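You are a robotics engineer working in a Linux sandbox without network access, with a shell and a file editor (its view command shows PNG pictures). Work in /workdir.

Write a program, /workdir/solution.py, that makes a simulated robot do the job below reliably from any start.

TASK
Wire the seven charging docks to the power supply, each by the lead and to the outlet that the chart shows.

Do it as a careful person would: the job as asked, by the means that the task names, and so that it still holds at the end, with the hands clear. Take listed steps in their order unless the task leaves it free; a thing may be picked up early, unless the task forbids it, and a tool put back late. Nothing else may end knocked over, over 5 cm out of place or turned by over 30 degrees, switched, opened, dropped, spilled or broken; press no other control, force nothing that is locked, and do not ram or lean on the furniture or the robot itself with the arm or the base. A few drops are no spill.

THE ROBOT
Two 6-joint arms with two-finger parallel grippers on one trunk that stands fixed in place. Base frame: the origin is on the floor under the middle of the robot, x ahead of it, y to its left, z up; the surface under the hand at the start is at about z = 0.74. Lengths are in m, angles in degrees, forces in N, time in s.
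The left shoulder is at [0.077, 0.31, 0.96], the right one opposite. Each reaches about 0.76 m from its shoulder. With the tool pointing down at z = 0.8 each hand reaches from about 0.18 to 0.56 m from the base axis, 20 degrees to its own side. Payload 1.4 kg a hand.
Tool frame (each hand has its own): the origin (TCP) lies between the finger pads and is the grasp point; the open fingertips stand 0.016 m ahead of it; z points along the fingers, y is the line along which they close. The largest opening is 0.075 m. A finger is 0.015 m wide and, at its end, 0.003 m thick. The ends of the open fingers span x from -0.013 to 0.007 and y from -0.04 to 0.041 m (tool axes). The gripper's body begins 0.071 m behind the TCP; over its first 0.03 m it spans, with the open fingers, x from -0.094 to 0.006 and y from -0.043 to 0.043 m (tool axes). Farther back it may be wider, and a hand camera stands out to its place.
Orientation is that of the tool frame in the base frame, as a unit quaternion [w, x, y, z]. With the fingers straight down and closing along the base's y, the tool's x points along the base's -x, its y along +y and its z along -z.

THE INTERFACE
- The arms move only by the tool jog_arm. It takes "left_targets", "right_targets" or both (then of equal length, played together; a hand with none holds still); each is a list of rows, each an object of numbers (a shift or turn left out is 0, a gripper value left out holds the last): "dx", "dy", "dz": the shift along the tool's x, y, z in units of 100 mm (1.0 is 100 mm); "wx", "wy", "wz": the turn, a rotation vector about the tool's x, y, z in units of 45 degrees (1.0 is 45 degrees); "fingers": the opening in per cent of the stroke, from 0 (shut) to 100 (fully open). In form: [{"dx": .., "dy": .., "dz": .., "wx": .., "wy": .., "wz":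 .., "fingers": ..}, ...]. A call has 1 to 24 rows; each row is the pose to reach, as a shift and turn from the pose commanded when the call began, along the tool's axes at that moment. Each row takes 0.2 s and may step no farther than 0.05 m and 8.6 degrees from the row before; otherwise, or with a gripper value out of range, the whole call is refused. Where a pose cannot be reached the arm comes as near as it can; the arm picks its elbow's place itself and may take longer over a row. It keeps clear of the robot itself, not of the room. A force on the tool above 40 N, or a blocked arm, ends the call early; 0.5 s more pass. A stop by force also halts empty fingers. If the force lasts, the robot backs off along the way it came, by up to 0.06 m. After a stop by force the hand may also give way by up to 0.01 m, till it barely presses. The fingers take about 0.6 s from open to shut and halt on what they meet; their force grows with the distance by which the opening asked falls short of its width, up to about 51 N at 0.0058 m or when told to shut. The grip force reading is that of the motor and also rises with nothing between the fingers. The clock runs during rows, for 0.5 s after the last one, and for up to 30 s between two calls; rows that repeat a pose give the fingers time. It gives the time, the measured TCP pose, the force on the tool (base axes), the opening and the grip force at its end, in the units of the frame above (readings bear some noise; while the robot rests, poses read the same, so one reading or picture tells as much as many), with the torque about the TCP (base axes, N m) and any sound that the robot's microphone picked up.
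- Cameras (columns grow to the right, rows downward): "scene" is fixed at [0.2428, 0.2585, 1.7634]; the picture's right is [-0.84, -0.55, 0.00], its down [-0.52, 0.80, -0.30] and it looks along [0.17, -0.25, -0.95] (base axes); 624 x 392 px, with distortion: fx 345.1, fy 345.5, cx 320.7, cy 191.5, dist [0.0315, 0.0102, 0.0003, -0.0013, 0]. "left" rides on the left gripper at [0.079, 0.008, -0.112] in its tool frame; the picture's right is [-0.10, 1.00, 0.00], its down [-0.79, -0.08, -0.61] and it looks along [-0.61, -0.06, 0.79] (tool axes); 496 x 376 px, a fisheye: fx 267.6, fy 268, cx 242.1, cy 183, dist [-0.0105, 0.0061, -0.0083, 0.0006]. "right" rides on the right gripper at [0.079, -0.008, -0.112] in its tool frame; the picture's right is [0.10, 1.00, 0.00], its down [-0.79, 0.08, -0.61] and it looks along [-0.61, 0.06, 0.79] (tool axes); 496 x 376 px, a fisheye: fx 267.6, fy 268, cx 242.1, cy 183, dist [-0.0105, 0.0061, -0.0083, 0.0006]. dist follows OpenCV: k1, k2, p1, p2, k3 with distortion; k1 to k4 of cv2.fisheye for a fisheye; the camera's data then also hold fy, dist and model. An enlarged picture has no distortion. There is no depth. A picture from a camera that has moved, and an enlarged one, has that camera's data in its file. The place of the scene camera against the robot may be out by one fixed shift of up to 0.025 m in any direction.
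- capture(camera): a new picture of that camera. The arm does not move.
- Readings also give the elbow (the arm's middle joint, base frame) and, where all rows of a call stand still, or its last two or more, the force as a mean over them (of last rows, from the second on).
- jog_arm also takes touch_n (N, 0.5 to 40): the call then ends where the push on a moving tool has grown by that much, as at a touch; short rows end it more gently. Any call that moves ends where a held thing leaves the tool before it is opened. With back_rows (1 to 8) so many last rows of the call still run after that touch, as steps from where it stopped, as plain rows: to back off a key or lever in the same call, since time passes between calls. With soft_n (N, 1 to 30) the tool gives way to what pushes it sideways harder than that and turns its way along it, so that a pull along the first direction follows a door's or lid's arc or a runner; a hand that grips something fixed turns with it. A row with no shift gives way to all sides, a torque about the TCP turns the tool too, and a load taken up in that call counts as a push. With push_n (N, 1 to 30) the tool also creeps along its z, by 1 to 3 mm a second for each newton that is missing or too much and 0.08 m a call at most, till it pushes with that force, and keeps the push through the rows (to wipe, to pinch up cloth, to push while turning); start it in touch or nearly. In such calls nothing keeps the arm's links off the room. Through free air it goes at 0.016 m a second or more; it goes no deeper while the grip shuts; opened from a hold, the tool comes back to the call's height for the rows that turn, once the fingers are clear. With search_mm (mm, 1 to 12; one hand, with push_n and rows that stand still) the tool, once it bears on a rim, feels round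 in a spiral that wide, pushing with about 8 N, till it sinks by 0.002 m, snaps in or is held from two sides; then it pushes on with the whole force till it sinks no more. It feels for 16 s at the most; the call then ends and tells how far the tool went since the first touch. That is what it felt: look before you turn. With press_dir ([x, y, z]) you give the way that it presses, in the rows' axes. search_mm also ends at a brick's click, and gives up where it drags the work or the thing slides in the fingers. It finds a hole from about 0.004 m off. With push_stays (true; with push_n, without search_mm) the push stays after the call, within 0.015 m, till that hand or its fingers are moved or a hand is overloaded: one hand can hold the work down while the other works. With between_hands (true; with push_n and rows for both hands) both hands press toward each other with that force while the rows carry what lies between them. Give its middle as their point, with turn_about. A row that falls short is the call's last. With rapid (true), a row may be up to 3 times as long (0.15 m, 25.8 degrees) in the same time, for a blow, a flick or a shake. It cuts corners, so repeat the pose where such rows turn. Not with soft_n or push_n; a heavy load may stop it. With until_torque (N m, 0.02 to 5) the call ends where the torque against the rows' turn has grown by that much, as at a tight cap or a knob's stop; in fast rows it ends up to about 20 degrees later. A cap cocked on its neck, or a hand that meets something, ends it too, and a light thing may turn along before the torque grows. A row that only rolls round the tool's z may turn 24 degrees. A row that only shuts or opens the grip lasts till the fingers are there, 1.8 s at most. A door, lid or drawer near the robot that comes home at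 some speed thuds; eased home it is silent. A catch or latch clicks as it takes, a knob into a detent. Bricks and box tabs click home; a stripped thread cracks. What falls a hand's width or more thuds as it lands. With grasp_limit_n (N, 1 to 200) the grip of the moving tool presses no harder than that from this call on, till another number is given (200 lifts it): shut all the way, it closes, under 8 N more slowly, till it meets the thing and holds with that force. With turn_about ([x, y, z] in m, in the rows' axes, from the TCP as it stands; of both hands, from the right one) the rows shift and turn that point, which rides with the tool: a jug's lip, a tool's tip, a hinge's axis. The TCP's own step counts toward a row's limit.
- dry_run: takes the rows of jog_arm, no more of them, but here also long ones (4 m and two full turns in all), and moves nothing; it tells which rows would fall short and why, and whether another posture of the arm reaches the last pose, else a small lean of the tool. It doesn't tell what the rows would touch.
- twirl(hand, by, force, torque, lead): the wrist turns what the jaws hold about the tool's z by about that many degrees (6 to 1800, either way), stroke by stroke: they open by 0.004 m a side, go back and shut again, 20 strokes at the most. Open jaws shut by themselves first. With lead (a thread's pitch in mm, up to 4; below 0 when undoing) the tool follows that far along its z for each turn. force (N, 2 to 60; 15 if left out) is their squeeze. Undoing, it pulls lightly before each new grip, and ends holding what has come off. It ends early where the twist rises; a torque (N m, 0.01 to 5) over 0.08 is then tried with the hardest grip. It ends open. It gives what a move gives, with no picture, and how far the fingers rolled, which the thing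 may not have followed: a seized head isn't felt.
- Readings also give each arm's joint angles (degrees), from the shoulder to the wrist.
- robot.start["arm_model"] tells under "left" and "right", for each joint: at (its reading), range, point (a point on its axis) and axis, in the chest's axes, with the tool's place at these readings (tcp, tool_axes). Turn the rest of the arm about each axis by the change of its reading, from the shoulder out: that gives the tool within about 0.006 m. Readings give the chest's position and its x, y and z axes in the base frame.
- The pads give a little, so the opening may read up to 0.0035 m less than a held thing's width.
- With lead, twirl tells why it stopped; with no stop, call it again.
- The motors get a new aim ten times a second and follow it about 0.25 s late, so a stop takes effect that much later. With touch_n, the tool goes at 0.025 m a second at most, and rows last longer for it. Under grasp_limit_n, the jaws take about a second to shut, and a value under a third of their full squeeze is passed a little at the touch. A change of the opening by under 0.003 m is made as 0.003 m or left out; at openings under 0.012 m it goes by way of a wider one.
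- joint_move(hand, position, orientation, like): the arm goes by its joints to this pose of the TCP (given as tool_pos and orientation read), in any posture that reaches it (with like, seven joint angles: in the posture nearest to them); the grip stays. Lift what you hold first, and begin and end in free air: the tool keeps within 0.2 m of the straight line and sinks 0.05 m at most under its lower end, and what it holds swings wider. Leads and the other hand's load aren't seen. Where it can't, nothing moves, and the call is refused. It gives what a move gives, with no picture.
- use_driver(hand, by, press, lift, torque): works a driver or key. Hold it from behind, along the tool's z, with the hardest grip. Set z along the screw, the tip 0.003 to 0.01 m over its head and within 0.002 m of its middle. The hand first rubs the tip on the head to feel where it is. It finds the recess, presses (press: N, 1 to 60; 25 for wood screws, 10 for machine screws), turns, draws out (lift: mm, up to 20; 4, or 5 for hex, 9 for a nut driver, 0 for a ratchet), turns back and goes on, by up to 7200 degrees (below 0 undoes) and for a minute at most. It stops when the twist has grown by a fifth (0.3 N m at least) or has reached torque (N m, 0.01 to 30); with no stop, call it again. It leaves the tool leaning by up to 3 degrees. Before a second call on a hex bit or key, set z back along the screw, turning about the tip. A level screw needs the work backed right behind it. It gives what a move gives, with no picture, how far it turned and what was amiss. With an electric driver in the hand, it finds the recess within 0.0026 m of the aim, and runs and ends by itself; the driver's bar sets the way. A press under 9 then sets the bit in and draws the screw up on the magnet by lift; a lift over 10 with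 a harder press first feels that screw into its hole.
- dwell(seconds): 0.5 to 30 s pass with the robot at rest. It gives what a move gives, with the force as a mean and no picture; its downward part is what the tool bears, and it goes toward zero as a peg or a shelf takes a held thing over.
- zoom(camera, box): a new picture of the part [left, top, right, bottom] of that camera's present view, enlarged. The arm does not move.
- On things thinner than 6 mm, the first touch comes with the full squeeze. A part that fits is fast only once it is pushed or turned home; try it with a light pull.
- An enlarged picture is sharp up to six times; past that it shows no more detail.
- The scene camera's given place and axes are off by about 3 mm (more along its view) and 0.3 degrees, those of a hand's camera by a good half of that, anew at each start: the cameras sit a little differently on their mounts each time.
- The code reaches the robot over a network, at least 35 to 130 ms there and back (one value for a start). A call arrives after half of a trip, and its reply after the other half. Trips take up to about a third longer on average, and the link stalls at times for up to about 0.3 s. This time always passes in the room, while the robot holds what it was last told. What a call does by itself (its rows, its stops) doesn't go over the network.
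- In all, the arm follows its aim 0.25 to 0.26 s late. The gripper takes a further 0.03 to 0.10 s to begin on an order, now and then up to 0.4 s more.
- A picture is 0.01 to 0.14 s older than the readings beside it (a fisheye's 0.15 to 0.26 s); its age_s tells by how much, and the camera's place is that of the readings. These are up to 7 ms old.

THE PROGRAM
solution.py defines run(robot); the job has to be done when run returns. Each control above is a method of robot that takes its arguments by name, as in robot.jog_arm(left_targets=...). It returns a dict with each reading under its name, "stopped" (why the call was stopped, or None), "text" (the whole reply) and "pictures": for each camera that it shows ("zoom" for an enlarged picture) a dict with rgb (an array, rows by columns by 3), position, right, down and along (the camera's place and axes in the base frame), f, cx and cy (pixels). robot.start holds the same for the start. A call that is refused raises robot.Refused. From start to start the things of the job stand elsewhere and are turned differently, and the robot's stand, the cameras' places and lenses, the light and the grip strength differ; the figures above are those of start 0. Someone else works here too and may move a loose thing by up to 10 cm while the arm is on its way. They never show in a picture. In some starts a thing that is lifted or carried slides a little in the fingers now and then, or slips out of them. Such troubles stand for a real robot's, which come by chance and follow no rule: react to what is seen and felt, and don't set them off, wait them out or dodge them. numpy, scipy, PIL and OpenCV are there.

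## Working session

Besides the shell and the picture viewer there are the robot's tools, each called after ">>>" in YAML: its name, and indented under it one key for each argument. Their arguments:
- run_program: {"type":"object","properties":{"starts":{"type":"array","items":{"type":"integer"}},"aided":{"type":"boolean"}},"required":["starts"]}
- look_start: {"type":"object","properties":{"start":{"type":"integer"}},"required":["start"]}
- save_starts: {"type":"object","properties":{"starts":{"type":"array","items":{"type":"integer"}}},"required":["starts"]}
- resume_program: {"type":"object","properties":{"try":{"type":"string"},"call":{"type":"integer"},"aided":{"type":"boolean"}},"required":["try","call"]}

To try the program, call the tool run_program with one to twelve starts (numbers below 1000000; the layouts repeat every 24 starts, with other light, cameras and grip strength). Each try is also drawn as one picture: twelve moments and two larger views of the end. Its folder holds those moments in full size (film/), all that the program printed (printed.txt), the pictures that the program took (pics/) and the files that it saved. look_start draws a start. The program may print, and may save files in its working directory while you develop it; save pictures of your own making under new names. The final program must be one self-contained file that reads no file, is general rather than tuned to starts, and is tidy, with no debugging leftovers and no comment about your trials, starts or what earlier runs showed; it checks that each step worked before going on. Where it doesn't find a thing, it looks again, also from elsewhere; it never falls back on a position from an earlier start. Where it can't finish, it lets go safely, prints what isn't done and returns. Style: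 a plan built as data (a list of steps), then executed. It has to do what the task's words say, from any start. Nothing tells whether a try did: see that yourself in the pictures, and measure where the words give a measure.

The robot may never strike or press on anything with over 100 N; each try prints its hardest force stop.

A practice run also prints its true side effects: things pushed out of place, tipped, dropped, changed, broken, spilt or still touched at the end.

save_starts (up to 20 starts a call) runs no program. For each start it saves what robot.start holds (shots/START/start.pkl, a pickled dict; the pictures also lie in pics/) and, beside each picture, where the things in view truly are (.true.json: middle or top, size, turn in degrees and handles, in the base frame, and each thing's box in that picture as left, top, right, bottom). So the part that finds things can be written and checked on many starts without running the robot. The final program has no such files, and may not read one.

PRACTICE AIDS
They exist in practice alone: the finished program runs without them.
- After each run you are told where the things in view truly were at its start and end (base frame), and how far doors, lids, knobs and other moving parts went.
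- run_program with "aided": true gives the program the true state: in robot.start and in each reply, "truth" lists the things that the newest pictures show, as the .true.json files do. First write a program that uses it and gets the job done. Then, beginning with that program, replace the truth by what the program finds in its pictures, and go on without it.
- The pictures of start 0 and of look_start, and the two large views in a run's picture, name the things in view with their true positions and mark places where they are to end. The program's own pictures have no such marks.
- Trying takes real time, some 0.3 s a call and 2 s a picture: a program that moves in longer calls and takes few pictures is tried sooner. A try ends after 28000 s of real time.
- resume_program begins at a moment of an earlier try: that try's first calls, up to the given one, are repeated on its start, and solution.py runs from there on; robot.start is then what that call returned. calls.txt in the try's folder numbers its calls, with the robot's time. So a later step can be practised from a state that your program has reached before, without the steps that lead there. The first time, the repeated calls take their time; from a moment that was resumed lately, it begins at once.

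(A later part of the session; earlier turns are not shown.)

View /workdir/v/a.png

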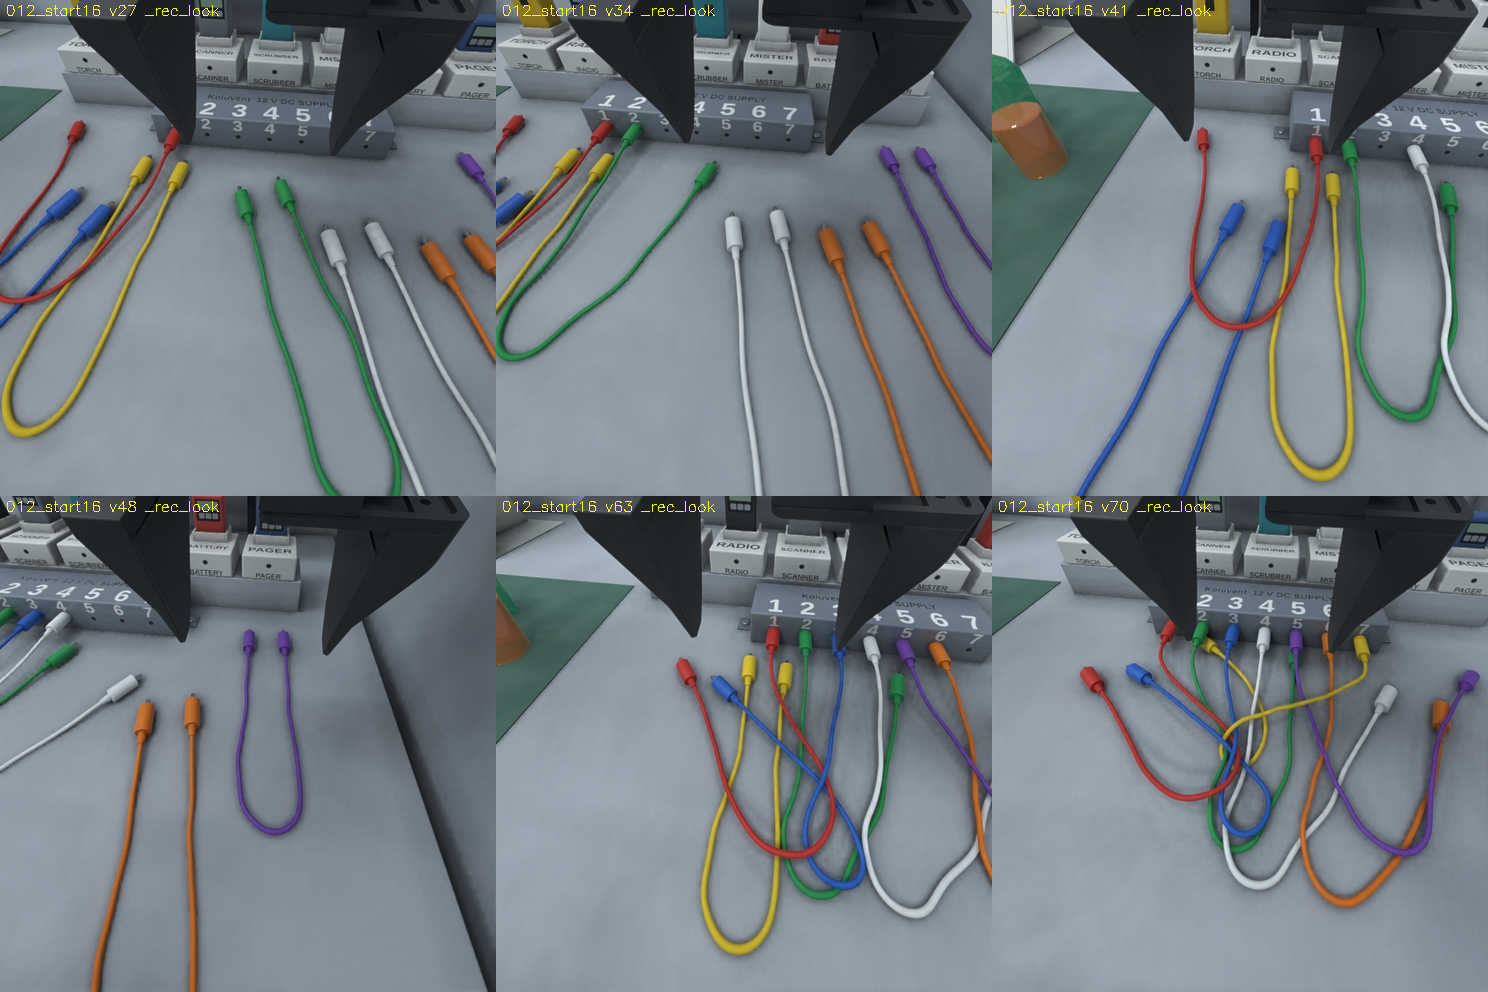

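```bash
cd /workdir; ls; ls runs; wc -l src/*.py dev/*; cat src/a_base.py src/d_arm.py
```

```text
__pycache__
dev
pics
runs
shots
solution.py
src
start0
v
003_start0
004_start16
005_start16
006_start16
007_start0
007_start21
007_start6
008_start16
009_start16
010_start16
011_start16
012_start0
012_start16
012_start21
012_start6
    139 src/a_base.py
    123 src/b_station.py
    183 src/c_plugs.py
    251 src/d_arm.py
     77 src/e_cell.py
    355 src/f_job.py
      0 dev/__pycache__
      5 dev/build.sh
    259 dev/cal.pkl
     47 dev/exp1.py
     66 dev/exp2.py
     79 dev/exp3.py
     32 dev/holes0.py
     61 dev/lib0.py
     16 dev/mont.py
     27 dev/off.py
     33 dev/t1.py
     10 dev/t10.py
     15 dev/t11.py
     11 dev/t12.py
     12 dev/t13.py
     18 dev/t2.py
     23 dev/t3.py
     19 dev/t4.py
     13 dev/t5.py
     25 dev/t6.py
     22 dev/t7.py
     16 dev/t8.py
     14 dev/t9.py
     41 dev/tail_rec.py
      7 dev/vw.py
   1999 total
"""Wire seven charging docks to the power supply as the chart shows.

All geometry is in the station frame: its origin is the mouth of outlet 4, x points into the
sockets, y to the left and z up. The hand cameras place themselves in that frame by the sockets
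and the print round them, so the errors of the arm's own readings drop out.
"""
import itertools

import cv2
import numpy as np
from scipy import ndimage
from scipy.optimize import least_squares
from scipy.spatial.transform import Rotation

MM = 0.001
DEG = np.pi / 180

# The docks from left to right, and the chart: outlet, lead, dock.
DOCKS = ("torch", "radio", "scanner", "scrubber", "mister", "battery", "pager")
CHART = ((1, "red", "radio"), (2, "green", "torch"), (3, "blue", "scrubber"),
         (4, "white", "scanner"), (5, "purple", "battery"), (6, "orange", "pager"),
         (7, "yellow", "mister"))

# Sizes of the station.
TABLE = -25 * MM
DOCK_FACE, DOCK_LEVEL = 75 * MM, 55 * MM
SOCKETS = {f"outlet {k + 1}": np.array([0, (3 - k) * 40 * MM, 0]) for k in range(7)}
SOCKETS.update({f"{name} dock": np.array([DOCK_FACE, (3 - k) * 90 * MM, DOCK_LEVEL])
                for k, name in enumerate(DOCKS)})
HOLES = np.array(list(SOCKETS.values()))


def on_station(spots, margin=0.0):
    """Whether spots of the table lie under or behind the supply or the docks' riser."""
    x, y = spots[..., 0] + margin, np.abs(spots[..., 1]) - margin
    return ((x > 0) & (y < 150 * MM)) | (x > 70 * MM)


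class Trouble(Exception):
    """A step did not work out; the text says why."""


# ---------------------------------------------------------------------------------- geometry

def pose(rotation=np.eye(3), position=(0, 0, 0)):
    T = np.eye(4)
    T[:3, :3], T[:3, 3] = rotation, position
    return T


def turn(vector):
    return cv2.Rodrigues(np.asarray(vector, float))[0]


def turn_vector(rotation):
    return Rotation.from_matrix(rotation).as_rotvec()


def squared_up(matrix):
    u, _, v = np.linalg.svd(matrix)
    return u @ v


def unit(vector):
    return vector / np.linalg.norm(vector, axis=-1, keepdims=True)


def apply(T, points):
    return np.asarray(points) @ T[:3, :3].T + T[:3, 3]


def nudged(T, step):
    """T shifted by step[:3] and turned about its own origin by step[3:], in outer axes."""
    return pose(turn(step[3:]) @ T[:3, :3], T[:3, 3] + step[:3])


def shifted(T, shift):
    return pose(T[:3, :3], T[:3, 3] + shift)


def difference(A, B):
    """The step that nudges B to A."""
    return np.r_[A[:3, 3] - B[:3, 3], turn_vector(A[:3, :3] @ B[:3, :3].T)]


def tool_pose(position, tilt, heading=0.0):
    """The tool with its fingers leaning by tilt from straight down toward the heading."""
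    return pose(turn([0, 0, heading]) @ turn([0, -tilt, 0]) @ np.diag([-1.0, 1.0, -1.0]), position)


def camera_pose(picture):
    axes = np.array([picture["right"], picture["down"], picture["along"]], float).T
    return pose(squared_up(axes), picture["position"])


class View:
    """An enlarged picture and the pose of its camera."""

    def __init__(self, picture, camera):
        self.rgb = picture["rgb"].astype(np.float32)
        self.grey = np.log(self.rgb.mean(axis=2) + 4)
        self.focal = float(picture["f"])
        self.centre = np.array([picture["cx"], picture["cy"]], float)
        self.camera = camera
        self.placed = False

    def local(self, points):
        return (np.asarray(points) - self.camera[:3, 3]) @ self.camera[:3, :3]

    def project(self, points):
        local = self.local(points)
        return local[..., :2] / np.maximum(local[..., 2:], 1e-3) * self.focal + self.centre

    def rays(self, pixels):
        flat = (np.asarray(pixels) - self.centre) / self.focal
        return np.concatenate([flat, np.ones_like(flat[..., :1])], axis=-1) @ self.camera[:3, :3].T

    def on_plane(self, pixels, axis, level):
        rays, eye = self.rays(pixels), self.camera[:3, 3]
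        return eye + rays * (level - eye[axis]) / rays[..., axis:axis + 1]

    def inside(self, pixels, margin=0):
        size = np.array(self.grey.shape[::-1]) - 1
        return np.all((pixels >= margin) & (pixels <= size - margin), axis=-1)


def sample(image, pixels):
    """The image's values at pixels of any shape [..., 2]."""
    grid = np.asarray(pixels, np.float32)
    flat = grid.reshape(-1, grid.shape[-2], 2)
    values = cv2.remap(image, flat, None, cv2.INTER_LINEAR, borderMode=cv2.BORDER_REPLICATE)
    return values.reshape(grid.shape[:-1] + image.shape[2:])


def peak_offset(before, at, after):
    """Where a parabola through three values round a peak has its top."""
    return np.clip(0.5 * (before - after) / np.minimum(before - 2 * at + after, -1e-9), -1, 1)


# ----------------------------------------------------------------------------------- the arms

JOINTS = [0, 1, 3, 4, 5, 6]  # the readings hold a third joint that does not exist
STIFFNESS = np.array([80, 80, 80, 10, 10, 10])  # of the joints, in N m per radian
SHOULDER_AND_ELBOW, WRIST = [0, 1, 2], [3, 4]
STROKE = 75 * MM


class Arm:
    """One arm with its camera. It moves to true poses in the station frame.

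    The true pose is base @ chain(joints + offsets), with the base, the joints' offsets and the
    camera's mount learned from every picture that shows the station.
    """

    def __init__(self, robot, name):
        self.robot, self.name = robot, name
        self.side = 1 if name == "left" else -1
        start = robot.start
        model = start["arm_model"][name]
        chest = pose(squared_up(np.array(start["chest axes"]).T), start["chest position"])
        self.zero = np.array(model["at"])[JOINTS] * DEG
        self.limits = np.array(model["range"])[JOINTS].T * DEG
        self.pivots = apply(chest, np.array(model["point"])[JOINTS])
        self.axes = unit(np.array(model["axis"])[JOINTS] @ chest[:3, :3].T)
        self.home = chest @ pose(squared_up(np.array(model["tool_axes"]).T), model["tcp"])
        self.lens = start["pictures"][name]
        self.mount = np.linalg.inv(self.home) @ camera_pose(self.lens)
        self.errors = np.zeros(18)
        self.sightings = []
        self.friction = np.array([[0.45, 0.95, 0.75, 0.7, 0.68, 0.5]] * 2) * DEG
        self.joints = self.zero
        self.sounds = []
        self.read(start)
        self.command = self.chain(self.joints)[0]

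    # Kinematics.

    def chain(self, joints):
        """The tool's pose in the base frame at these joint angles, and its Jacobian."""
        T, axes, pivots = np.eye(4), [], []
        for axis, pivot, angle in zip(self.axes, self.pivots, joints - self.zero):
            axes.append(T[:3, :3] @ axis)
            pivots.append(apply(T, pivot))
            R = turn(axis * angle)
            T = T @ pose(R, pivot - R @ pivot)
        T = T @ self.home
        return T, np.vstack([np.cross(axes, T[:3, 3] - np.array(pivots)).T, np.transpose(axes)])

    def solve(self, T, joints):
        """The joint angles for a pose in the base frame, and whether they reach it."""
        for _ in range(30):
            reached, jacobian = self.chain(joints)
            error = difference(T, reached)
            if np.abs(error).max() < 1e-5:
                return joints, True
            step = np.linalg.solve(jacobian.T @ jacobian + 1e-5 * np.eye(6), jacobian.T @ error)
            joints = np.clip(joints + step * min(1, 0.5 / np.abs(step).max()), *self.limits)
        return joints, False

    def true_poses(self, joints, errors):
        """The true poses of the tool and of the camera."""
        tool = pose(turn(errors[3:6]), errors[:3]) @ self.chain(joints + errors[6:12])[0]
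        return tool, tool @ pose(turn(errors[15:]), errors[12:15]) @ self.mount

    @property
    def base(self):
        return pose(turn(self.errors[3:6]), self.errors[:3])

    @property
    def tool(self):
        return self.true_poses(self.joints, self.errors)[0]

    @property
    def camera(self):
        return self.true_poses(self.joints, self.errors)[1]

    def joints_for(self, T, near=None):
        offsets = self.errors[6:12]
        near = self.joints if near is None else near
        joints, reached = self.solve(np.linalg.inv(self.base) @ T, near + offsets)
        return joints - offsets, reached

    def slope(self, joints, point):
        """How a point of the tool moves in the station frame with each joint."""
        T, jacobian = self.chain(joints + self.errors[6:12])
        return self.base[:3, :3] @ (jacobian[:3] + np.cross(jacobian[3:].T, T[:3, :3] @ point).T)

    def ease(self, T):
        """How far the joints stay from their limits at a true pose; below 0 if out of reach."""
        joints, reached = self.joints_for(T, np.array([0, 35, 100, 25, 90, 0]) * DEG)
        low, high = joints - self.limits[0], self.limits[1] - joints
        low[2] -= 22 * DEG
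        return min(low.min(), high.min()) if reached else -1.0

    # Readings and calibration.

    def read(self, reply):
        w, x, y, z = reply[f"{self.name}_orientation"]
        T = pose(Rotation.from_quat([x, y, z, w]).as_matrix(), reply[f"{self.name}_tool_pos"])
        self.joints = self.solve(T, np.array(reply[f"{self.name}_joint angles"])[JOINTS] * DEG)[0]
        self.width = reply[f"{self.name}_width"]
        self.sounds.append(str(reply.get("heard", "")))
        self.reply = reply

    def learn(self, camera, information):
        """Takes in one more true camera pose, measured at the present joint angles."""
        floor = np.diag(np.r_[[0.4 * MM] * 3, [0.13 * DEG] * 3] ** 2)
        spread = np.linalg.inv(information + np.diag([1e2] * 3 + [1e1] * 3)) + floor
        self.sightings.append((self.joints, camera, np.linalg.cholesky(np.linalg.inv(spread)).T))
        scale = np.r_[[1.0] * 3, 1 * DEG, 1 * DEG, 20 * DEG, 0.2 * DEG, [0.8 * DEG] * 2,
                      [3 * DEG] * 3, [1.5 * MM] * 3, [0.2 * DEG] * 3]

        def misfit(errors):
            return np.array([weight @ difference(seen, self.true_poses(joints, errors)[1])
                             for joints, seen, weight in self.sightings[-40:] + self.sightings[:-40][:10]])

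        for _ in range(3 if len(self.sightings) < 4 else 1):
            miss = misfit(self.errors)
            slope = np.array([(misfit(self.errors + 1e-6 * e) - miss).ravel() for e in np.eye(18)]).T / 1e-6
            size = np.linalg.norm(miss, axis=1)
            weight = np.repeat(1 / (1 + (size / (8 + 2 * np.median(size))) ** 2), 6)
            if len(self.sightings) < 8:
                weight[:] = 1
            normal = slope.T @ (slope * weight[:, None]) + np.diag(scale ** -2)
            pull = slope.T @ (weight * miss.ravel()) + self.errors / scale ** 2
            self.errors = self.errors - np.linalg.solve(normal, pull)

    def look(self, points=None, box=None):
        """An enlarged picture round these points of the station frame, or of this box."""
        if box is None:
            local = apply(np.linalg.inv(self.camera), points)
            radial = np.maximum(np.hypot(local[:, 0], local[:, 1]), 1e-9)
            bent = np.arctan2(radial, local[:, 2]) / radial * self.lens["f"]
            pixels = local[:, :2] * bent[:, None] + (self.lens["cx"], self.lens["cy"])
            size = np.array(self.lens["rgb"].shape[1::-1])
            low, high = (np.clip(corner, 0, size) for corner in (pixels.min(axis=0), pixels.max(axis=0)))
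            half = np.maximum((high - low) / 2, 40)
            middle = np.clip((low + high) / 2, half, size - half)
            box = np.r_[middle - half, middle + half]
        for _ in range(4):
            before = self.camera
            reply = self.robot.zoom(camera=self.name, box=[int(round(side)) for side in box])
            picture = reply["pictures"]["zoom"]
            self.joints = self.solve(camera_pose(picture) @ np.linalg.inv(self.mount), self.joints)[0]
            drift = difference(self.camera, before)
            if np.linalg.norm(drift[:3]) + 0.15 * np.linalg.norm(drift[3:]) < 0.5 * MM:
                break
            self.read(self.robot.dwell(seconds=0.5))
        return View(picture, self.camera)

    # Motion.

    def send(self, commands, opening=None, **options):
        """Plays commanded poses (base frame) as rows. Returns why it stopped early, or None."""
        steps, last = [], self.command
        for T in commands:
            gap = difference(T, last)
            count = int(max(np.linalg.norm(gap[:3]) / 0.045, np.linalg.norm(gap[3:]) / (8 * DEG))) + 1
            steps += [nudged(last, gap * (k + 1) / count) for k in range(count)]
            last = T
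        for first in range(0, len(steps), 24):
            rows = []
            for T in steps[first:first + 24]:
                local = np.linalg.inv(self.command) @ T
                values = np.r_[local[:3, 3] / 0.1, turn_vector(local[:3, :3]) / (45 * DEG)]
                rows.append(dict(zip(("dx", "dy", "dz", "wx", "wy", "wz"), map(float, values))))
                if opening is not None:
                    rows[-1]["fingers"] = float(100 * opening / STROKE)
            self.read(self.robot.jog_arm(**{f"{self.name}_targets": rows}, **options))
            self.command = T
            if self.reply["stopped"]:
                self.command = self.chain(self.joints)[0]
                return self.reply["stopped"]
        return None

    def track(self, path, free=True, **options):
        """Follows a path of joint angles, leading each joint by the lag its friction causes."""
        commands, last, way = [], self.joints, np.zeros(6)
        for joints in path:
            moving = np.abs(joints - last) > 0.04 * DEG
            way = np.where(moving, np.sign(joints - last), way)
            last = np.where(moving, joints, last)
            aim = joints + way * np.where(way > 0, *self.friction)
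            commands.append(self.chain(aim)[0])
        stopped = self.send(commands, **options)
        if free and not stopped:
            for j in np.flatnonzero(way):
                lag = np.clip(way[j] * (aim[j] - self.joints[j]), 0.1 * DEG, 1.8 * DEG)
                self.friction[int(way[j] < 0), j] += 0.35 * (lag - self.friction[int(way[j] < 0), j])
        return stopped

    def move(self, *targets, pace=30 * MM, **options):
        """Goes along straight lines through true poses, pace metres a row, and ends gently."""
        marks, lengths, last = [self.joints], [0.0], self.tool
        for target in targets:
            gap = difference(target, last)
            rows = max(np.linalg.norm(gap[:3]) / pace, np.linalg.norm(gap[3:]) / (6.5 * DEG))
            count = int(rows) + 2
            for k in range(count):
                joints, reached = self.joints_for(nudged(last, gap * (k + 1) / count), marks[-1])
                lengths.append(lengths[-1] + max(rows / count, np.abs(joints - marks[-1]).max() / (8 * DEG), 1e-6))
                marks.append(joints)
            if not reached:
                raise Trouble(f"the {self.name} arm does not reach there")
            last = target
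        steady = np.linspace(0, lengths[-1], int(lengths[-1]) + 2)[1:]
        stops = np.r_[steady[:-1], steady[-1] - np.array([0.5, 0.2, 0.05, 0]) * steady[0]]
        return self.track(np.array([np.interp(stops, lengths, column) for column in np.transpose(marks)]).T,
                          **options)

    def joints_toward(self, point, goal, which, axes):
        """Joint angles that bring a point of the tool to goal along some axes, by some joints."""
        joints = self.joints.copy()
        for _ in range(3):
            error = goal - apply(self.true_poses(joints, self.errors)[0], point)
            joints[which] += np.linalg.lstsq(axes @ self.slope(joints, point)[:, which], axes @ error, rcond=None)[0]
        return joints

    def creep(self, point, goal, **options):
        """Takes a point of the tool a short way to goal with the wrist held still."""
        step = self.joints_toward(point, goal, SHOULDER_AND_ELBOW, np.eye(3)) - self.joints
        step[np.abs(step) < 0.15 * DEG] = 0
        return self.track([self.joints + step * share for share in (0.1, 0.35, 0.65, 0.9, 1)], **options)

    def trim(self, point, goal, axes, tolerance=0.6 * MM):
        """Brings a point of the tool to goal along two axes by the wrist, which moves finely."""
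        for _ in range(4):
            if np.abs(axes @ (goal - apply(self.tool, point))).max() < tolerance:
                break
            step = np.clip(self.joints_toward(point, goal, WRIST, axes) - self.joints, -3 * DEG, 3 * DEG)
            step[np.abs(step) < 0.1 * DEG] = 0
            self.track([self.joints + step] * 2)

    def press(self, target, point, forces):
        """Holds a true pose while a point of the tool pushes along x with these forces in turn.

        Each joint is led by just the angle that its spring needs, so the tool does not tip.
        """
        joints = self.joints_for(target)[0]
        lead = self.slope(joints, point)[0] / STIFFNESS
        return self.send([self.chain(joints + lead * force)[0] for force in forces])

    def relax(self):
        """Takes all push off the joints."""
        self.send([self.chain(self.joints)[0]] * 2)

    def grip(self, opening, **options):
        return self.send([self.command] * 2, opening, **options)

wc: dev/__pycache__: Is a directory
```

```bash
cd /workdir; cat src/e_cell.py src/f_job.py
```

```text
# ------------------------------------------------------------------- getting to know the place

TILT = 30 * DEG
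WIDE = (95, 20, 395, 320)  # a part of the hand camera's picture round the fingers


def box_round(middle, reach):
    return np.asarray(middle) + np.array(list(np.ndindex(2, 2, 2))) * 2 * np.asarray(reach) - reach


def hand_points():
    """Points on the outside of the nearly shut fingers, the gripper's body and the camera."""
    slices = ((16, -6, 6, 14), (5, -15, 6, 16), (-10, -28, 6, 19), (-30, -45, 6, 28), (-55, -66, 6, 40),
              (-71, -94, 6, 45), (-101, -94, 6, 50), (-88, 60, 95, 30), (-125, 60, 110, 30))
    return np.array([(x, side * half, z) for z, front, back, half in slices
                     for x in np.linspace(front, back, 3) for side in (-1, 0, 1)]) * MM


HAND = hand_points()
# The supply, the docks on their riser and the devices in them: front, half width, top.
BLOCKS = np.array([(0, 152, 20), (70, 325, 40), (75, 305, 70), (108, 300, 160)]) * MM


def clearance(tool):
    """How far the hand stays from the station at this pose; below 0 if it would hit it."""
    x, y, z = apply(tool, HAND).T[:, :, None]
    return np.maximum.reduce([BLOCKS[:, 0] - x, np.abs(y) - BLOCKS[:, 1], z - BLOCKS[:, 2]]).min()


def take_bearings(arm, view):
    """Places a view by the sockets it shows and teaches the arm. Returns whether that worked."""
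    prior = view.camera
    if len(arm.sightings) < 5:
        result = recognise_station(view)
    else:
        holes, result = find_holes(view), None
        slack = np.r_[[2 * MM] * 3, [0.6 * DEG] * 3]
        for tolerance in (0.025, 0.008, 0.003):
            which, pixels = pair_up(view, holes, tolerance * view.focal)
            result = fit_camera(view, HOLES[which], pixels, prior, slack) if len(which) >= 2 else None
        view.placed = result is not None
    if result is None:
        view.camera = prior
        return False
    if len(arm.sightings) == 0:
        arm.errors[:3] = view.camera[:3, 3] - prior[:3, 3]
    arm.learn(view.camera, result[1])
    return True


def park(arm):
    """Lifts a hand out of the other one's way, beside its own shoulder."""
    rest = arm.base @ tool_pose([0.30, arm.side * 0.36, 1.0], 0)
    if np.linalg.norm(arm.tool[:3, 3] - rest[:3, 3]) > 30 * MM:
        lifted = shifted(arm.tool, [0, 0, max(0, rest[2, 3] - 0.1 - arm.tool[2, 3])])
        arm.move(lifted, rest, pace=45 * MM)


def calibrate(arm):
    """Finds the station and looks at it from several postures to learn the arm's errors."""
    for x, y, z in ((0.36, 0.08, 0.92), (0.36, -0.03, 0.92), (0.33, 0.2, 0.92), (0.3, 0.08, 0.95)):
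        arm.move(tool_pose([x, arm.side * y, z], 25 * DEG), pace=45 * MM)
        if take_bearings(arm, arm.look(box=WIDE)):
            break
    else:
        raise Trouble(f"the {arm.name} hand does not find the power supply")
    for x, y, z, tilt, heading in ((-90, 0, 110, 35, -15), (-70, 60, 80, 20, 10), (-80, 150, 90, 35, -15),
                                   (-90, 200, 130, 20, -35), (-130, 120, 150, 10, 0), (-70, 90, 90, 35, 0),
                                   (-60, 20, 80, 30, 0)):
        target = tool_pose(np.array([x, arm.side * y, z]) * MM, tilt * DEG, arm.side * heading * DEG)
        if arm.ease(target) > 0:
            arm.move(target, pace=40 * MM)
            take_bearings(arm, arm.look(box=WIDE))
    if len(arm.sightings) < 5:
        raise Trouble(f"the {arm.name} hand sees too little of the station")


# ------------------------------------------------------------------------------------ the job

OPENING = 22 * MM
UP = np.array([0, 0, 1.0])
ON_TABLE = np.r_[10 * MM, 10 * MM, 2.5 * MM, 1e-6, 4 * DEG, 20 * DEG]  # slack of a lying plug
IN_HAND = np.r_[4 * MM, 2 * MM, 1.5 * MM, 1e-6, 6 * DEG, 2 * DEG]  # slack of a held plug


def holding(tilt=TILT, along=9 * MM, shallower=0.0, reverse=False):
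    """The pose of a held plug in the tool frame."""
    return np.linalg.inv(tool_pose([0, 0, 0], tilt)) @ plug_pose(along, 0, -10.2 * MM - shallower, np.pi * reverse)


def seated(socket, short=0.0):
    """The pose of a plug in a socket, or this far short of it."""
    return pose(position=SOCKETS[socket] - [HALF + short, 0, 0])


def tool_for(plug, hold):
    return plug @ np.linalg.inv(hold)


def clutter(view, colour, plug, along):
    """The shares of the room for the fingers, and of the plug's back, that other things take."""
    masks = {name: mask for name, (_, mask) in colour_layers(view).items()}
    everything = np.any(list(masks.values()), axis=0)
    others = np.any([mask for name, mask in masks.items() if name != colour], axis=0)

    def share(mask, xs, ys, z):
        grid = np.stack(np.broadcast_arrays(xs[:, None] * MM, ys * MM, z), axis=-1)
        return sample(mask.astype(np.float32), view.project(apply(plug, grid))).mean()

    beside = np.arange(9.5, 15.1)
    flanks = max(share(everything, np.arange(-1, 13) - along / MM, side * beside, -5 * MM) for side in (-1, 1))
    return flanks, share(others, np.arange(-16, 15), np.arange(-6, 7), RADIUS)


class Job:
    """Knows where the plugs lie and which are in, and carries out the plan's steps."""

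    def __init__(self, robot):
        self.arms = {name: Arm(robot, name) for name in ("left", "right")}
        self.ready = []
        self.lying = {colour: [] for colour in COLOURS}
        self.plugged = {}
        self.overview = None

    def use(self, arm):
        """Gets the other arm out of this one's way."""
        for other in self.arms.values():
            if other is not arm:
                park(other)
        return arm

    def get_bearings(self, hand):
        arm = self.use(self.arms[hand])
        calibrate(arm)
        self.ready.append(arm)
        for y in (60 * MM, 280 * MM):
            self.survey(arm, arm.side * y, COLOURS)

    # Finding plugs.

    def survey(self, arm, y, colours, back=0.0):
        """Looks down on the table round y and notes the loose plugs of these colours there."""
        spots = (tool_pose([-150 * MM - back, y * share, 150 * MM], 15 * DEG - 2 * back) for share in (1, 0.8, 0.6))
        spot = next((spot for spot in spots if arm.ease(spot) > 0), None)
        if spot is None:
            return
        self.use(arm).move(spot, pace=45 * MM, opening=STROKE)
        area = (-220 * MM - 1.6 * back, 65 * MM, y - 170 * MM, y + 170 * MM)
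        view = self.overview = arm.look([(x, side, TABLE) for x in area[:2] for side in area[2:]])
        for colour in colours:
            found = [plug for plug, _ in find_plugs(view, colour, area) if self.is_loose(view, colour, plug)]
            self.lying[colour] = found + [plug for plug in self.lying[colour] if abs(plug[1, 3] - y) > 150 * MM
                                          and all(np.linalg.norm(plug[:3, 3] - p[:3, 3]) > 25 * MM for p in found)]
            say("survey", arm.name, round(y * 1000), colour, [show(p) for p in found])

    def is_loose(self, view, colour, plug):
        """Whether a plug that seems to lie on the table is neither plugged in nor the station."""
        eye = view.camera[:3, 3]
        for socket in (socket for socket, lead in self.plugged.items() if lead == colour):
            if np.linalg.norm(np.cross(seated(socket)[:3, 3] - eye, unit(plug[:3, 3] - eye))) < 10 * MM:
                return False
        return not on_station(plug[:3, 3], 5 * MM)

    def find(self, colour, socket):
        """Looks for the loose plugs of a lead: where they were last, then all over the table."""
        target = SOCKETS[socket][1]
        hint = np.mean([plug[1, 3] for plug in self.lying[colour]]) if self.lying[colour] else target
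        places = sorted(np.arange(-300, 301, 150) * MM, key=lambda y: abs(y - hint))
        wanted = self.nearest_arm(target)
        for y, back in [(hint, 0)] + [(y, back) for back in (0, 70 * MM) for y in places]:
            near = wanted.ease(tool_pose([-150 * MM, y, 150 * MM], 15 * DEG)) > 0
            self.lying[colour] = []
            self.survey(wanted if near else self.nearest_arm(y), y, [colour], back)
            if self.lying[colour]:
                return self.lying[colour]
        raise Trouble(f"no loose {colour} plug is in sight")

    def nearest_arm(self, y):
        return min(self.ready, key=lambda arm: abs(apply(arm.base, [0, arm.side * 0.31, 0])[1] - y))

    def inspect(self, arm, colour, plug):
        """Looks down on a plug from close by. Returns its pose and the picture."""
        heading = heading_of(plug)
        spots = (tool_pose(plug[:3, 3] + turn([0, 0, heading * share]) @ [10 * MM - back, 0, 115 * MM], tilt * DEG,
                           heading * share) for share in (1, 0.5, 0) for back in (0, 40 * MM) for tilt in (15, 21))
        spot = next((spot for spot in spots if arm.ease(spot) > 0 and clearance(spot) > 10 * MM), None)
        if spot is None:
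            raise Trouble(f"the {colour} plug cannot be looked at")
        self.use(arm).move(spot, pace=40 * MM, opening=STROKE)
        view = arm.look(box_round(plug[:3, 3], [55 * MM, 55 * MM, 0]))
        x, y = plug[:2, 3]
        found = [p for p, _ in find_plugs(view, colour, (x - 50 * MM, x + 50 * MM, y - 50 * MM, y + 50 * MM))
                 if self.is_loose(view, colour, p) and np.linalg.norm(p[:3, 3] - plug[:3, 3]) < 25 * MM]
        if not found:
            raise Trouble(f"the {colour} plug is no longer where it was")
        return min(found, key=lambda p: np.linalg.norm(p[:3, 3] - plug[:3, 3])), view

    # Choosing how to take a plug.

    def can_grasp(self, arm, plug, hold):
        tool = tool_for(plug, hold)
        return clearance(tool) > 1 * MM and min(arm.ease(tool), arm.ease(shifted(tool, UP * 80 * MM))) > 1 * DEG

    def can_insert(self, arm, socket, hold):
        tool = tool_for(seated(socket), hold)
        return min(arm.ease(tool), arm.ease(shifted(tool, UP * 45 * MM))) > 1 * DEG

    def choose(self, plugs, colour, socket):
        """The best plug for a socket, the arm and the fingers' tilt; and whether that arm can do it all."""
        options = []
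        for plug in plugs:
            flanks, back = clutter(self.overview, colour, plug, 9 * MM)
            for arm, tilt, reverse in itertools.product(self.ready, (TILT, TILT + 6 * DEG), (False, True)):
                hold = holding(tilt, reverse=reverse)
                if self.can_grasp(arm, plug, hold):
                    direct = not reverse and self.can_insert(arm, socket, hold)
                    cost = (np.linalg.norm(plug[:3, 3] - SOCKETS[socket]) + 0.3 * flanks + 2 * back + (not direct)
                            + reverse + 0.5 * (tilt - TILT) + 0.02 * (arm is not self.nearest_arm(SOCKETS[socket][1])))
                    options.append((cost, len(options), plug, arm, tilt, reverse, direct))
        if not options:
            raise Trouble(f"no hand can get at the {colour} plug")
        return min(options)[2:]

    def free_spot(self, arm, colour, socket, plug, hold):
        """A bare place to lay a held plug down, from where it can be taken to its socket."""
        taken = np.any([mask for _, mask in colour_layers(self.overview).values()], axis=0).astype(np.float32)
        room = np.stack(np.broadcast_arrays(np.arange(-24, 27, 2)[:, None], np.arange(-22, 23, 2), -5), axis=-1) * MM
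        anchors = [SOCKETS[other] for other, lead in self.plugged.items() if lead == colour]
        options = []
        for x, y, heading in itertools.product(range(-180, -50, 20), range(-300, 301, 20), (0, -30, 30, -70, 70)):
            spot = plug_pose(x * MM, y * MM, TABLE + RADIUS, heading * DEG)
            way = np.linalg.norm(spot[:3, 3] - plug[:3, 3])
            if way > 25 * MM and all(np.linalg.norm(spot[:3, 3] - anchor) < 0.27 for anchor in anchors):
                pixels = self.overview.project(apply(spot, room))
                crowd = sample(taken, pixels).mean() + 0.05 * (1 - self.overview.inside(pixels).mean())
                options.append((way + 3 * crowd + 0.15 * abs(heading * DEG), len(options), spot))
        takers = [(other, holding(tilt)) for other in self.ready for tilt in (TILT, TILT + 6 * DEG)
                  if self.can_insert(other, socket, holding(tilt))]
        for _, _, spot in sorted(options):
            if self.can_grasp(arm, spot, hold) and any(self.can_grasp(other, shifted(spot, [0, -other.side * 25 * MM, 0]), grip)
                                                       for other, grip in takers):
                return spot
        raise Trouble(f"there is no place to lay the {colour} plug down")

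    # Handling plugs.

    def pick(self, arm, colour, plug, hold):
        """Takes a plug and lifts it a little. Returns its pose in the hand."""
        arm.move(shifted(tool_for(plug, hold), UP * 75 * MM), shifted(tool_for(plug, hold), UP * 28 * MM),
                 opening=OPENING)
        view = arm.look(box_round(plug[:3, 3], [28 * MM, 28 * MM, 12 * MM]))
        plug, agreement = fit_plug(view, colour, plug, np.r_[4 * MM, 4 * MM, 1.5 * MM, 1e-6, 3 * DEG, 3 * DEG], 5 * MM)
        say("hover", show(plug), round(agreement, 2))
        if agreement < 0.4:
            raise Trouble(f"the {colour} plug is no longer where it was")
        cradle, middle = hold[:3, 3], plug[:3, 3]
        arm.move(shifted(tool_for(plug, hold), UP * 8 * MM), pace=10 * MM)
        arm.trim(cradle, middle, plug[:3, :2].T, 1 * MM)
        arm.creep(cradle, middle - UP * 1 * MM, free=False)
        say("down", (apply(arm.tool, cradle) - middle) * 1000)
        arm.grip(0)
        if arm.width > 14.3 * MM:
            say("too wide", arm.width)
            arm.grip(OPENING - 2 * MM)
            arm.creep(cradle, middle + UP * 4 * MM, free=False)
            arm.grip(0)
        say("grip", arm.width)
        if not 12 * MM < arm.width < 14.3 * MM:
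            raise Trouble(f"the fingers did not close on the {colour} plug alone")
        taken = np.linalg.inv(plug) @ arm.tool @ hold
        hold = hold @ pose(position=-taken[:3, 3] * [1, 0, 1])
        arm.move(shifted(arm.tool, UP * 25 * MM), pace=10 * MM)
        return self.check_hold(arm, colour, hold)[0]

    def check_hold(self, arm, colour, hold, also=()):
        """Measures how the plug sits in the fingers. Returns that and the picture."""
        if arm.width < 12 * MM:
            raise Trouble(f"the {colour} plug slipped out of the fingers")
        view = arm.look(np.vstack([apply(arm.tool @ hold, box_round([0, 0, 0], [20 * MM, 16 * MM, 14 * MM])), *also]))
        plug, agreement = fit_plug(view, colour, arm.tool @ hold, IN_HAND)
        say("held", show(tool_pose([0, 0, 0], TILT) @ np.linalg.inv(arm.tool) @ plug), round(agreement, 2),
            "expected", show(tool_pose([0, 0, 0], TILT) @ hold))
        if agreement < 0.35:
            raise Trouble(f"the {colour} plug sits badly in the fingers")
        return np.linalg.inv(arm.tool) @ plug, view

    def carry(self, arm, hold, *plugs, height):
        """Takes the held plug over to the first pose at this height, then through the poses."""
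        start, goal = arm.tool @ hold, plugs[0]
        way = [shifted(plug, UP * max(0, height - plug[2, 3])) for plug in (start, goal)] + list(plugs)
        if arm.move(*(tool_for(plug, hold) for plug in way), pace=25 * MM):
            raise Trouble("the hand was stopped on its way")

    def lay_down(self, arm, colour, hold, spot):
        self.carry(arm, hold, shifted(spot, UP * 10 * MM), height=15 * MM)
        arm.creep(hold[:3, 3], spot[:3, 3], free=False)
        self.let_go(arm)
        self.lying[colour] = [spot]

    def let_go(self, arm):
        """Opens the fingers a little and lifts them clear."""
        arm.relax()
        arm.grip(OPENING)
        arm.move(shifted(arm.tool, UP * 35 * MM - arm.tool[:3, 2] * 15 * MM), pace=12 * MM)

    def insert(self, arm, colour, socket, hold):
        """Lines the held plug up with the socket by sight and pushes it home."""
        mouth, across = SOCKETS[socket], np.eye(3)[1:]
        height = max(mouth[2] + 20 * MM, 50 * MM)
        self.carry(arm, hold, seated(socket, 42 * MM), seated(socket, 22 * MM), height=height)
        take_bearings(arm, arm.look(box=WIDE))
        for attempt, aside in enumerate(np.array([(0, 0, 0), (0, 0, 0), (0, 0, 2), (0, 0, -2), (0, 2, 0), (0, -2, 0)]) * MM):
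            hold, view = self.check_hold(arm, colour, hold, box_round(mouth, [0, 10 * MM, 10 * MM]))
            if np.linalg.norm(difference(arm.tool @ hold, seated(socket))[4:]) > 2.5 * DEG:
                arm.move(tool_for(seated(socket, 32 * MM), hold), tool_for(seated(socket, 22 * MM), hold), pace=8 * MM)
                hold, view = self.check_hold(arm, colour, hold, box_round(mouth, [0, 10 * MM, 10 * MM]))
            pixel = find_socket(view, mouth)
            goal = (mouth if pixel is None else view.on_plane(pixel, 0, mouth[0])) + aside
            tip = apply(hold, TIP)
            say("socket", round(view.vote, 2), (goal - mouth) * 1000, "tip", (apply(arm.tool, tip) - goal) * 1000)
            arm.trim(tip, goal, across, 1.5 * MM)
            arm.creep(tip, goal - [2.5 * MM, 0, 0])
            arm.trim(tip, goal, across)
            say("near", (apply(arm.tool, tip) - goal) * 1000)
            arm.creep(tip, goal + [4 * MM, 0, 0], free=False)
            say("poke", (apply(arm.tool, tip) - goal) * 1000)
            if self.push_home(arm, hold, goal):
                return
            arm.move(tool_for(seated(socket, 32 * MM), hold), tool_for(seated(socket, 22 * MM), hold), pace=8 * MM,
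                     free=False)
        raise Trouble(f"the {colour} plug does not go into {socket}")

    def push_home(self, arm, hold, mouth):
        """Pushes lightly to feel whether the barrel is in the hole, then firmly till it snaps."""
        tip = apply(hold, TIP)

        def push(depth, *forces):
            arm.press(tool_for(pose(position=mouth - TIP + [depth, 0, 0]), hold), tip, forces)
            say("  push", forces, (apply(arm.tool, tip) - mouth) * 1000, arm.reply.get("heard", ""), arm.reply["stopped"] or "")
            return apply(arm.tool, tip)[0]

        arm.sounds.clear()
        touch = push(5 * MM, 3, 4)
        if push(8 * MM, 7, 10, 12, 12) - touch < 3 * MM and not any("snap" in sound for sound in arm.sounds):
            arm.relax()
            return False
        for forces in ((15, 18, 20, 20), (12, 18, 23, 25, 25), (12, 18, 24, 30, 30)):
            if any("snap" in sound for sound in arm.sounds):
                break
            push(12 * MM, *forces)
        return True

    def shortfall(self, arm, colour, socket):
        """How far a plug stands out of its socket, as seen from here; None if it is not there."""
        view = arm.look(box_round(seated(socket)[:3, 3], [28 * MM, 22 * MM, 12 * MM]))
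        plug, agreement = fit_plug(view, colour, seated(socket), np.r_[5 * MM, 2 * MM, 1 * MM, 1e-6, 2 * DEG, 2 * DEG], 5 * MM)
        say("shortfall", socket, show(np.linalg.inv(seated(socket)) @ plug), round(agreement, 2))
        return seated(socket)[0, 3] - plug[0, 3] if agreement > 0.5 else None

    # The steps of the plan.

    def connect(self, colour, socket):
        """Puts one plug of a lead into a socket."""
        for _ in range(4):
            plug, arm, tilt, reverse, direct = self.choose(self.find(colour, socket), colour, socket)
            plug, view = self.inspect(arm, colour, plug)
            (flanks, back), along = min(((clutter(view, colour, plug, along * MM), along * MM) for along in (9, 11, 7, 13)),
                                        key=lambda option: round(option[0][0], 1))
            hold = holding(tilt, along, 3.5 * MM * (flanks > 0.08), reverse)
            say("choice", arm.name, show(plug), "tilt", round(tilt / DEG), "reverse", reverse, "direct", direct,
                "flanks", round(flanks, 2), "back", round(back, 2), "along", along)
            spot = None if direct and back < 0.05 else self.free_spot(arm, colour, socket, plug, hold)
            hold = self.pick(arm, colour, plug, hold)
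            if spot is None:
                break
            say("relay to", show(spot))
            self.lay_down(arm, colour, hold, spot)
        else:
            raise Trouble(f"the {colour} plug cannot be brought to {socket}")
        self.lying[colour] = [p for p in self.lying[colour] if np.linalg.norm(p[:3, 3] - plug[:3, 3]) > 20 * MM]
        self.lying[colour] = [shifted(p, [0, 0.4 * (SOCKETS[socket][1] - plug[1, 3]), 0]) for p in self.lying[colour]]
        self.insert(arm, colour, socket, hold)
        self.let_go(arm)
        if self.shortfall(arm, colour, socket) is None:
            raise Trouble(f"the {colour} plug did not stay in {socket}")
        self.plugged[socket] = colour
        arm.move(shifted(arm.tool, [-25 * MM, 0, max(0, 110 * MM - arm.tool[2, 3])]))

    def recover(self):
        """Frees the hands after a step that went wrong, laying down whatever they hold."""
        for arm in self.ready:
            if arm.tool[2, 3] < 100 * MM or 1 * MM < arm.width < 18 * MM:
                arm.relax()
                if 12 * MM < arm.width < 18 * MM and arm.tool[2, 3] > 5 * MM:
                    x, y, z = arm.tool[:3, 3]
                    back = shifted(arm.tool, [min(0, -70 * MM - x), 0, 0])
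                    arm.move(back, shifted(back, UP * (TABLE + 22 * MM - z)), pace=15 * MM, free=False)
                self.let_go(arm)
                arm.move(shifted(arm.tool, UP * max(0, 110 * MM - arm.tool[2, 3])))

    def finish(self):
        for arm in self.arms.values():
            park(arm)


def make_plan():
    """The steps, as (method of Job, arguments)."""
    plan = [("get_bearings", ("left",)), ("get_bearings", ("right",))]
    leads = {colour: (f"outlet {outlet}", f"{dock} dock") for outlet, colour, dock in CHART}
    order = ("red", "green", "white", "blue", "purple", "orange", "yellow")
    if MODE == "A":
        plan += [("connect", (colour, leads[colour][0])) for colour in order]
        plan += [("connect", (colour, leads[colour][1])) for colour in order[::-1]]
    else:
        plan += [("connect", (colour, socket)) for colour in order for socket in leads[colour]]
    return plan + [("finish", ())]


def run(robot):
    job = Job(robot)
    for name, arguments in make_plan():
        for attempt in range(3):
            say("=====", name, arguments, attempt)
            try:
                getattr(job, name)(*arguments)
                break
            except Trouble as trouble:
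                say("TROUBLE", trouble)
                job.recover()
        else:
            print("not done:", name, *arguments)
        robot.capture(camera="scene")
```

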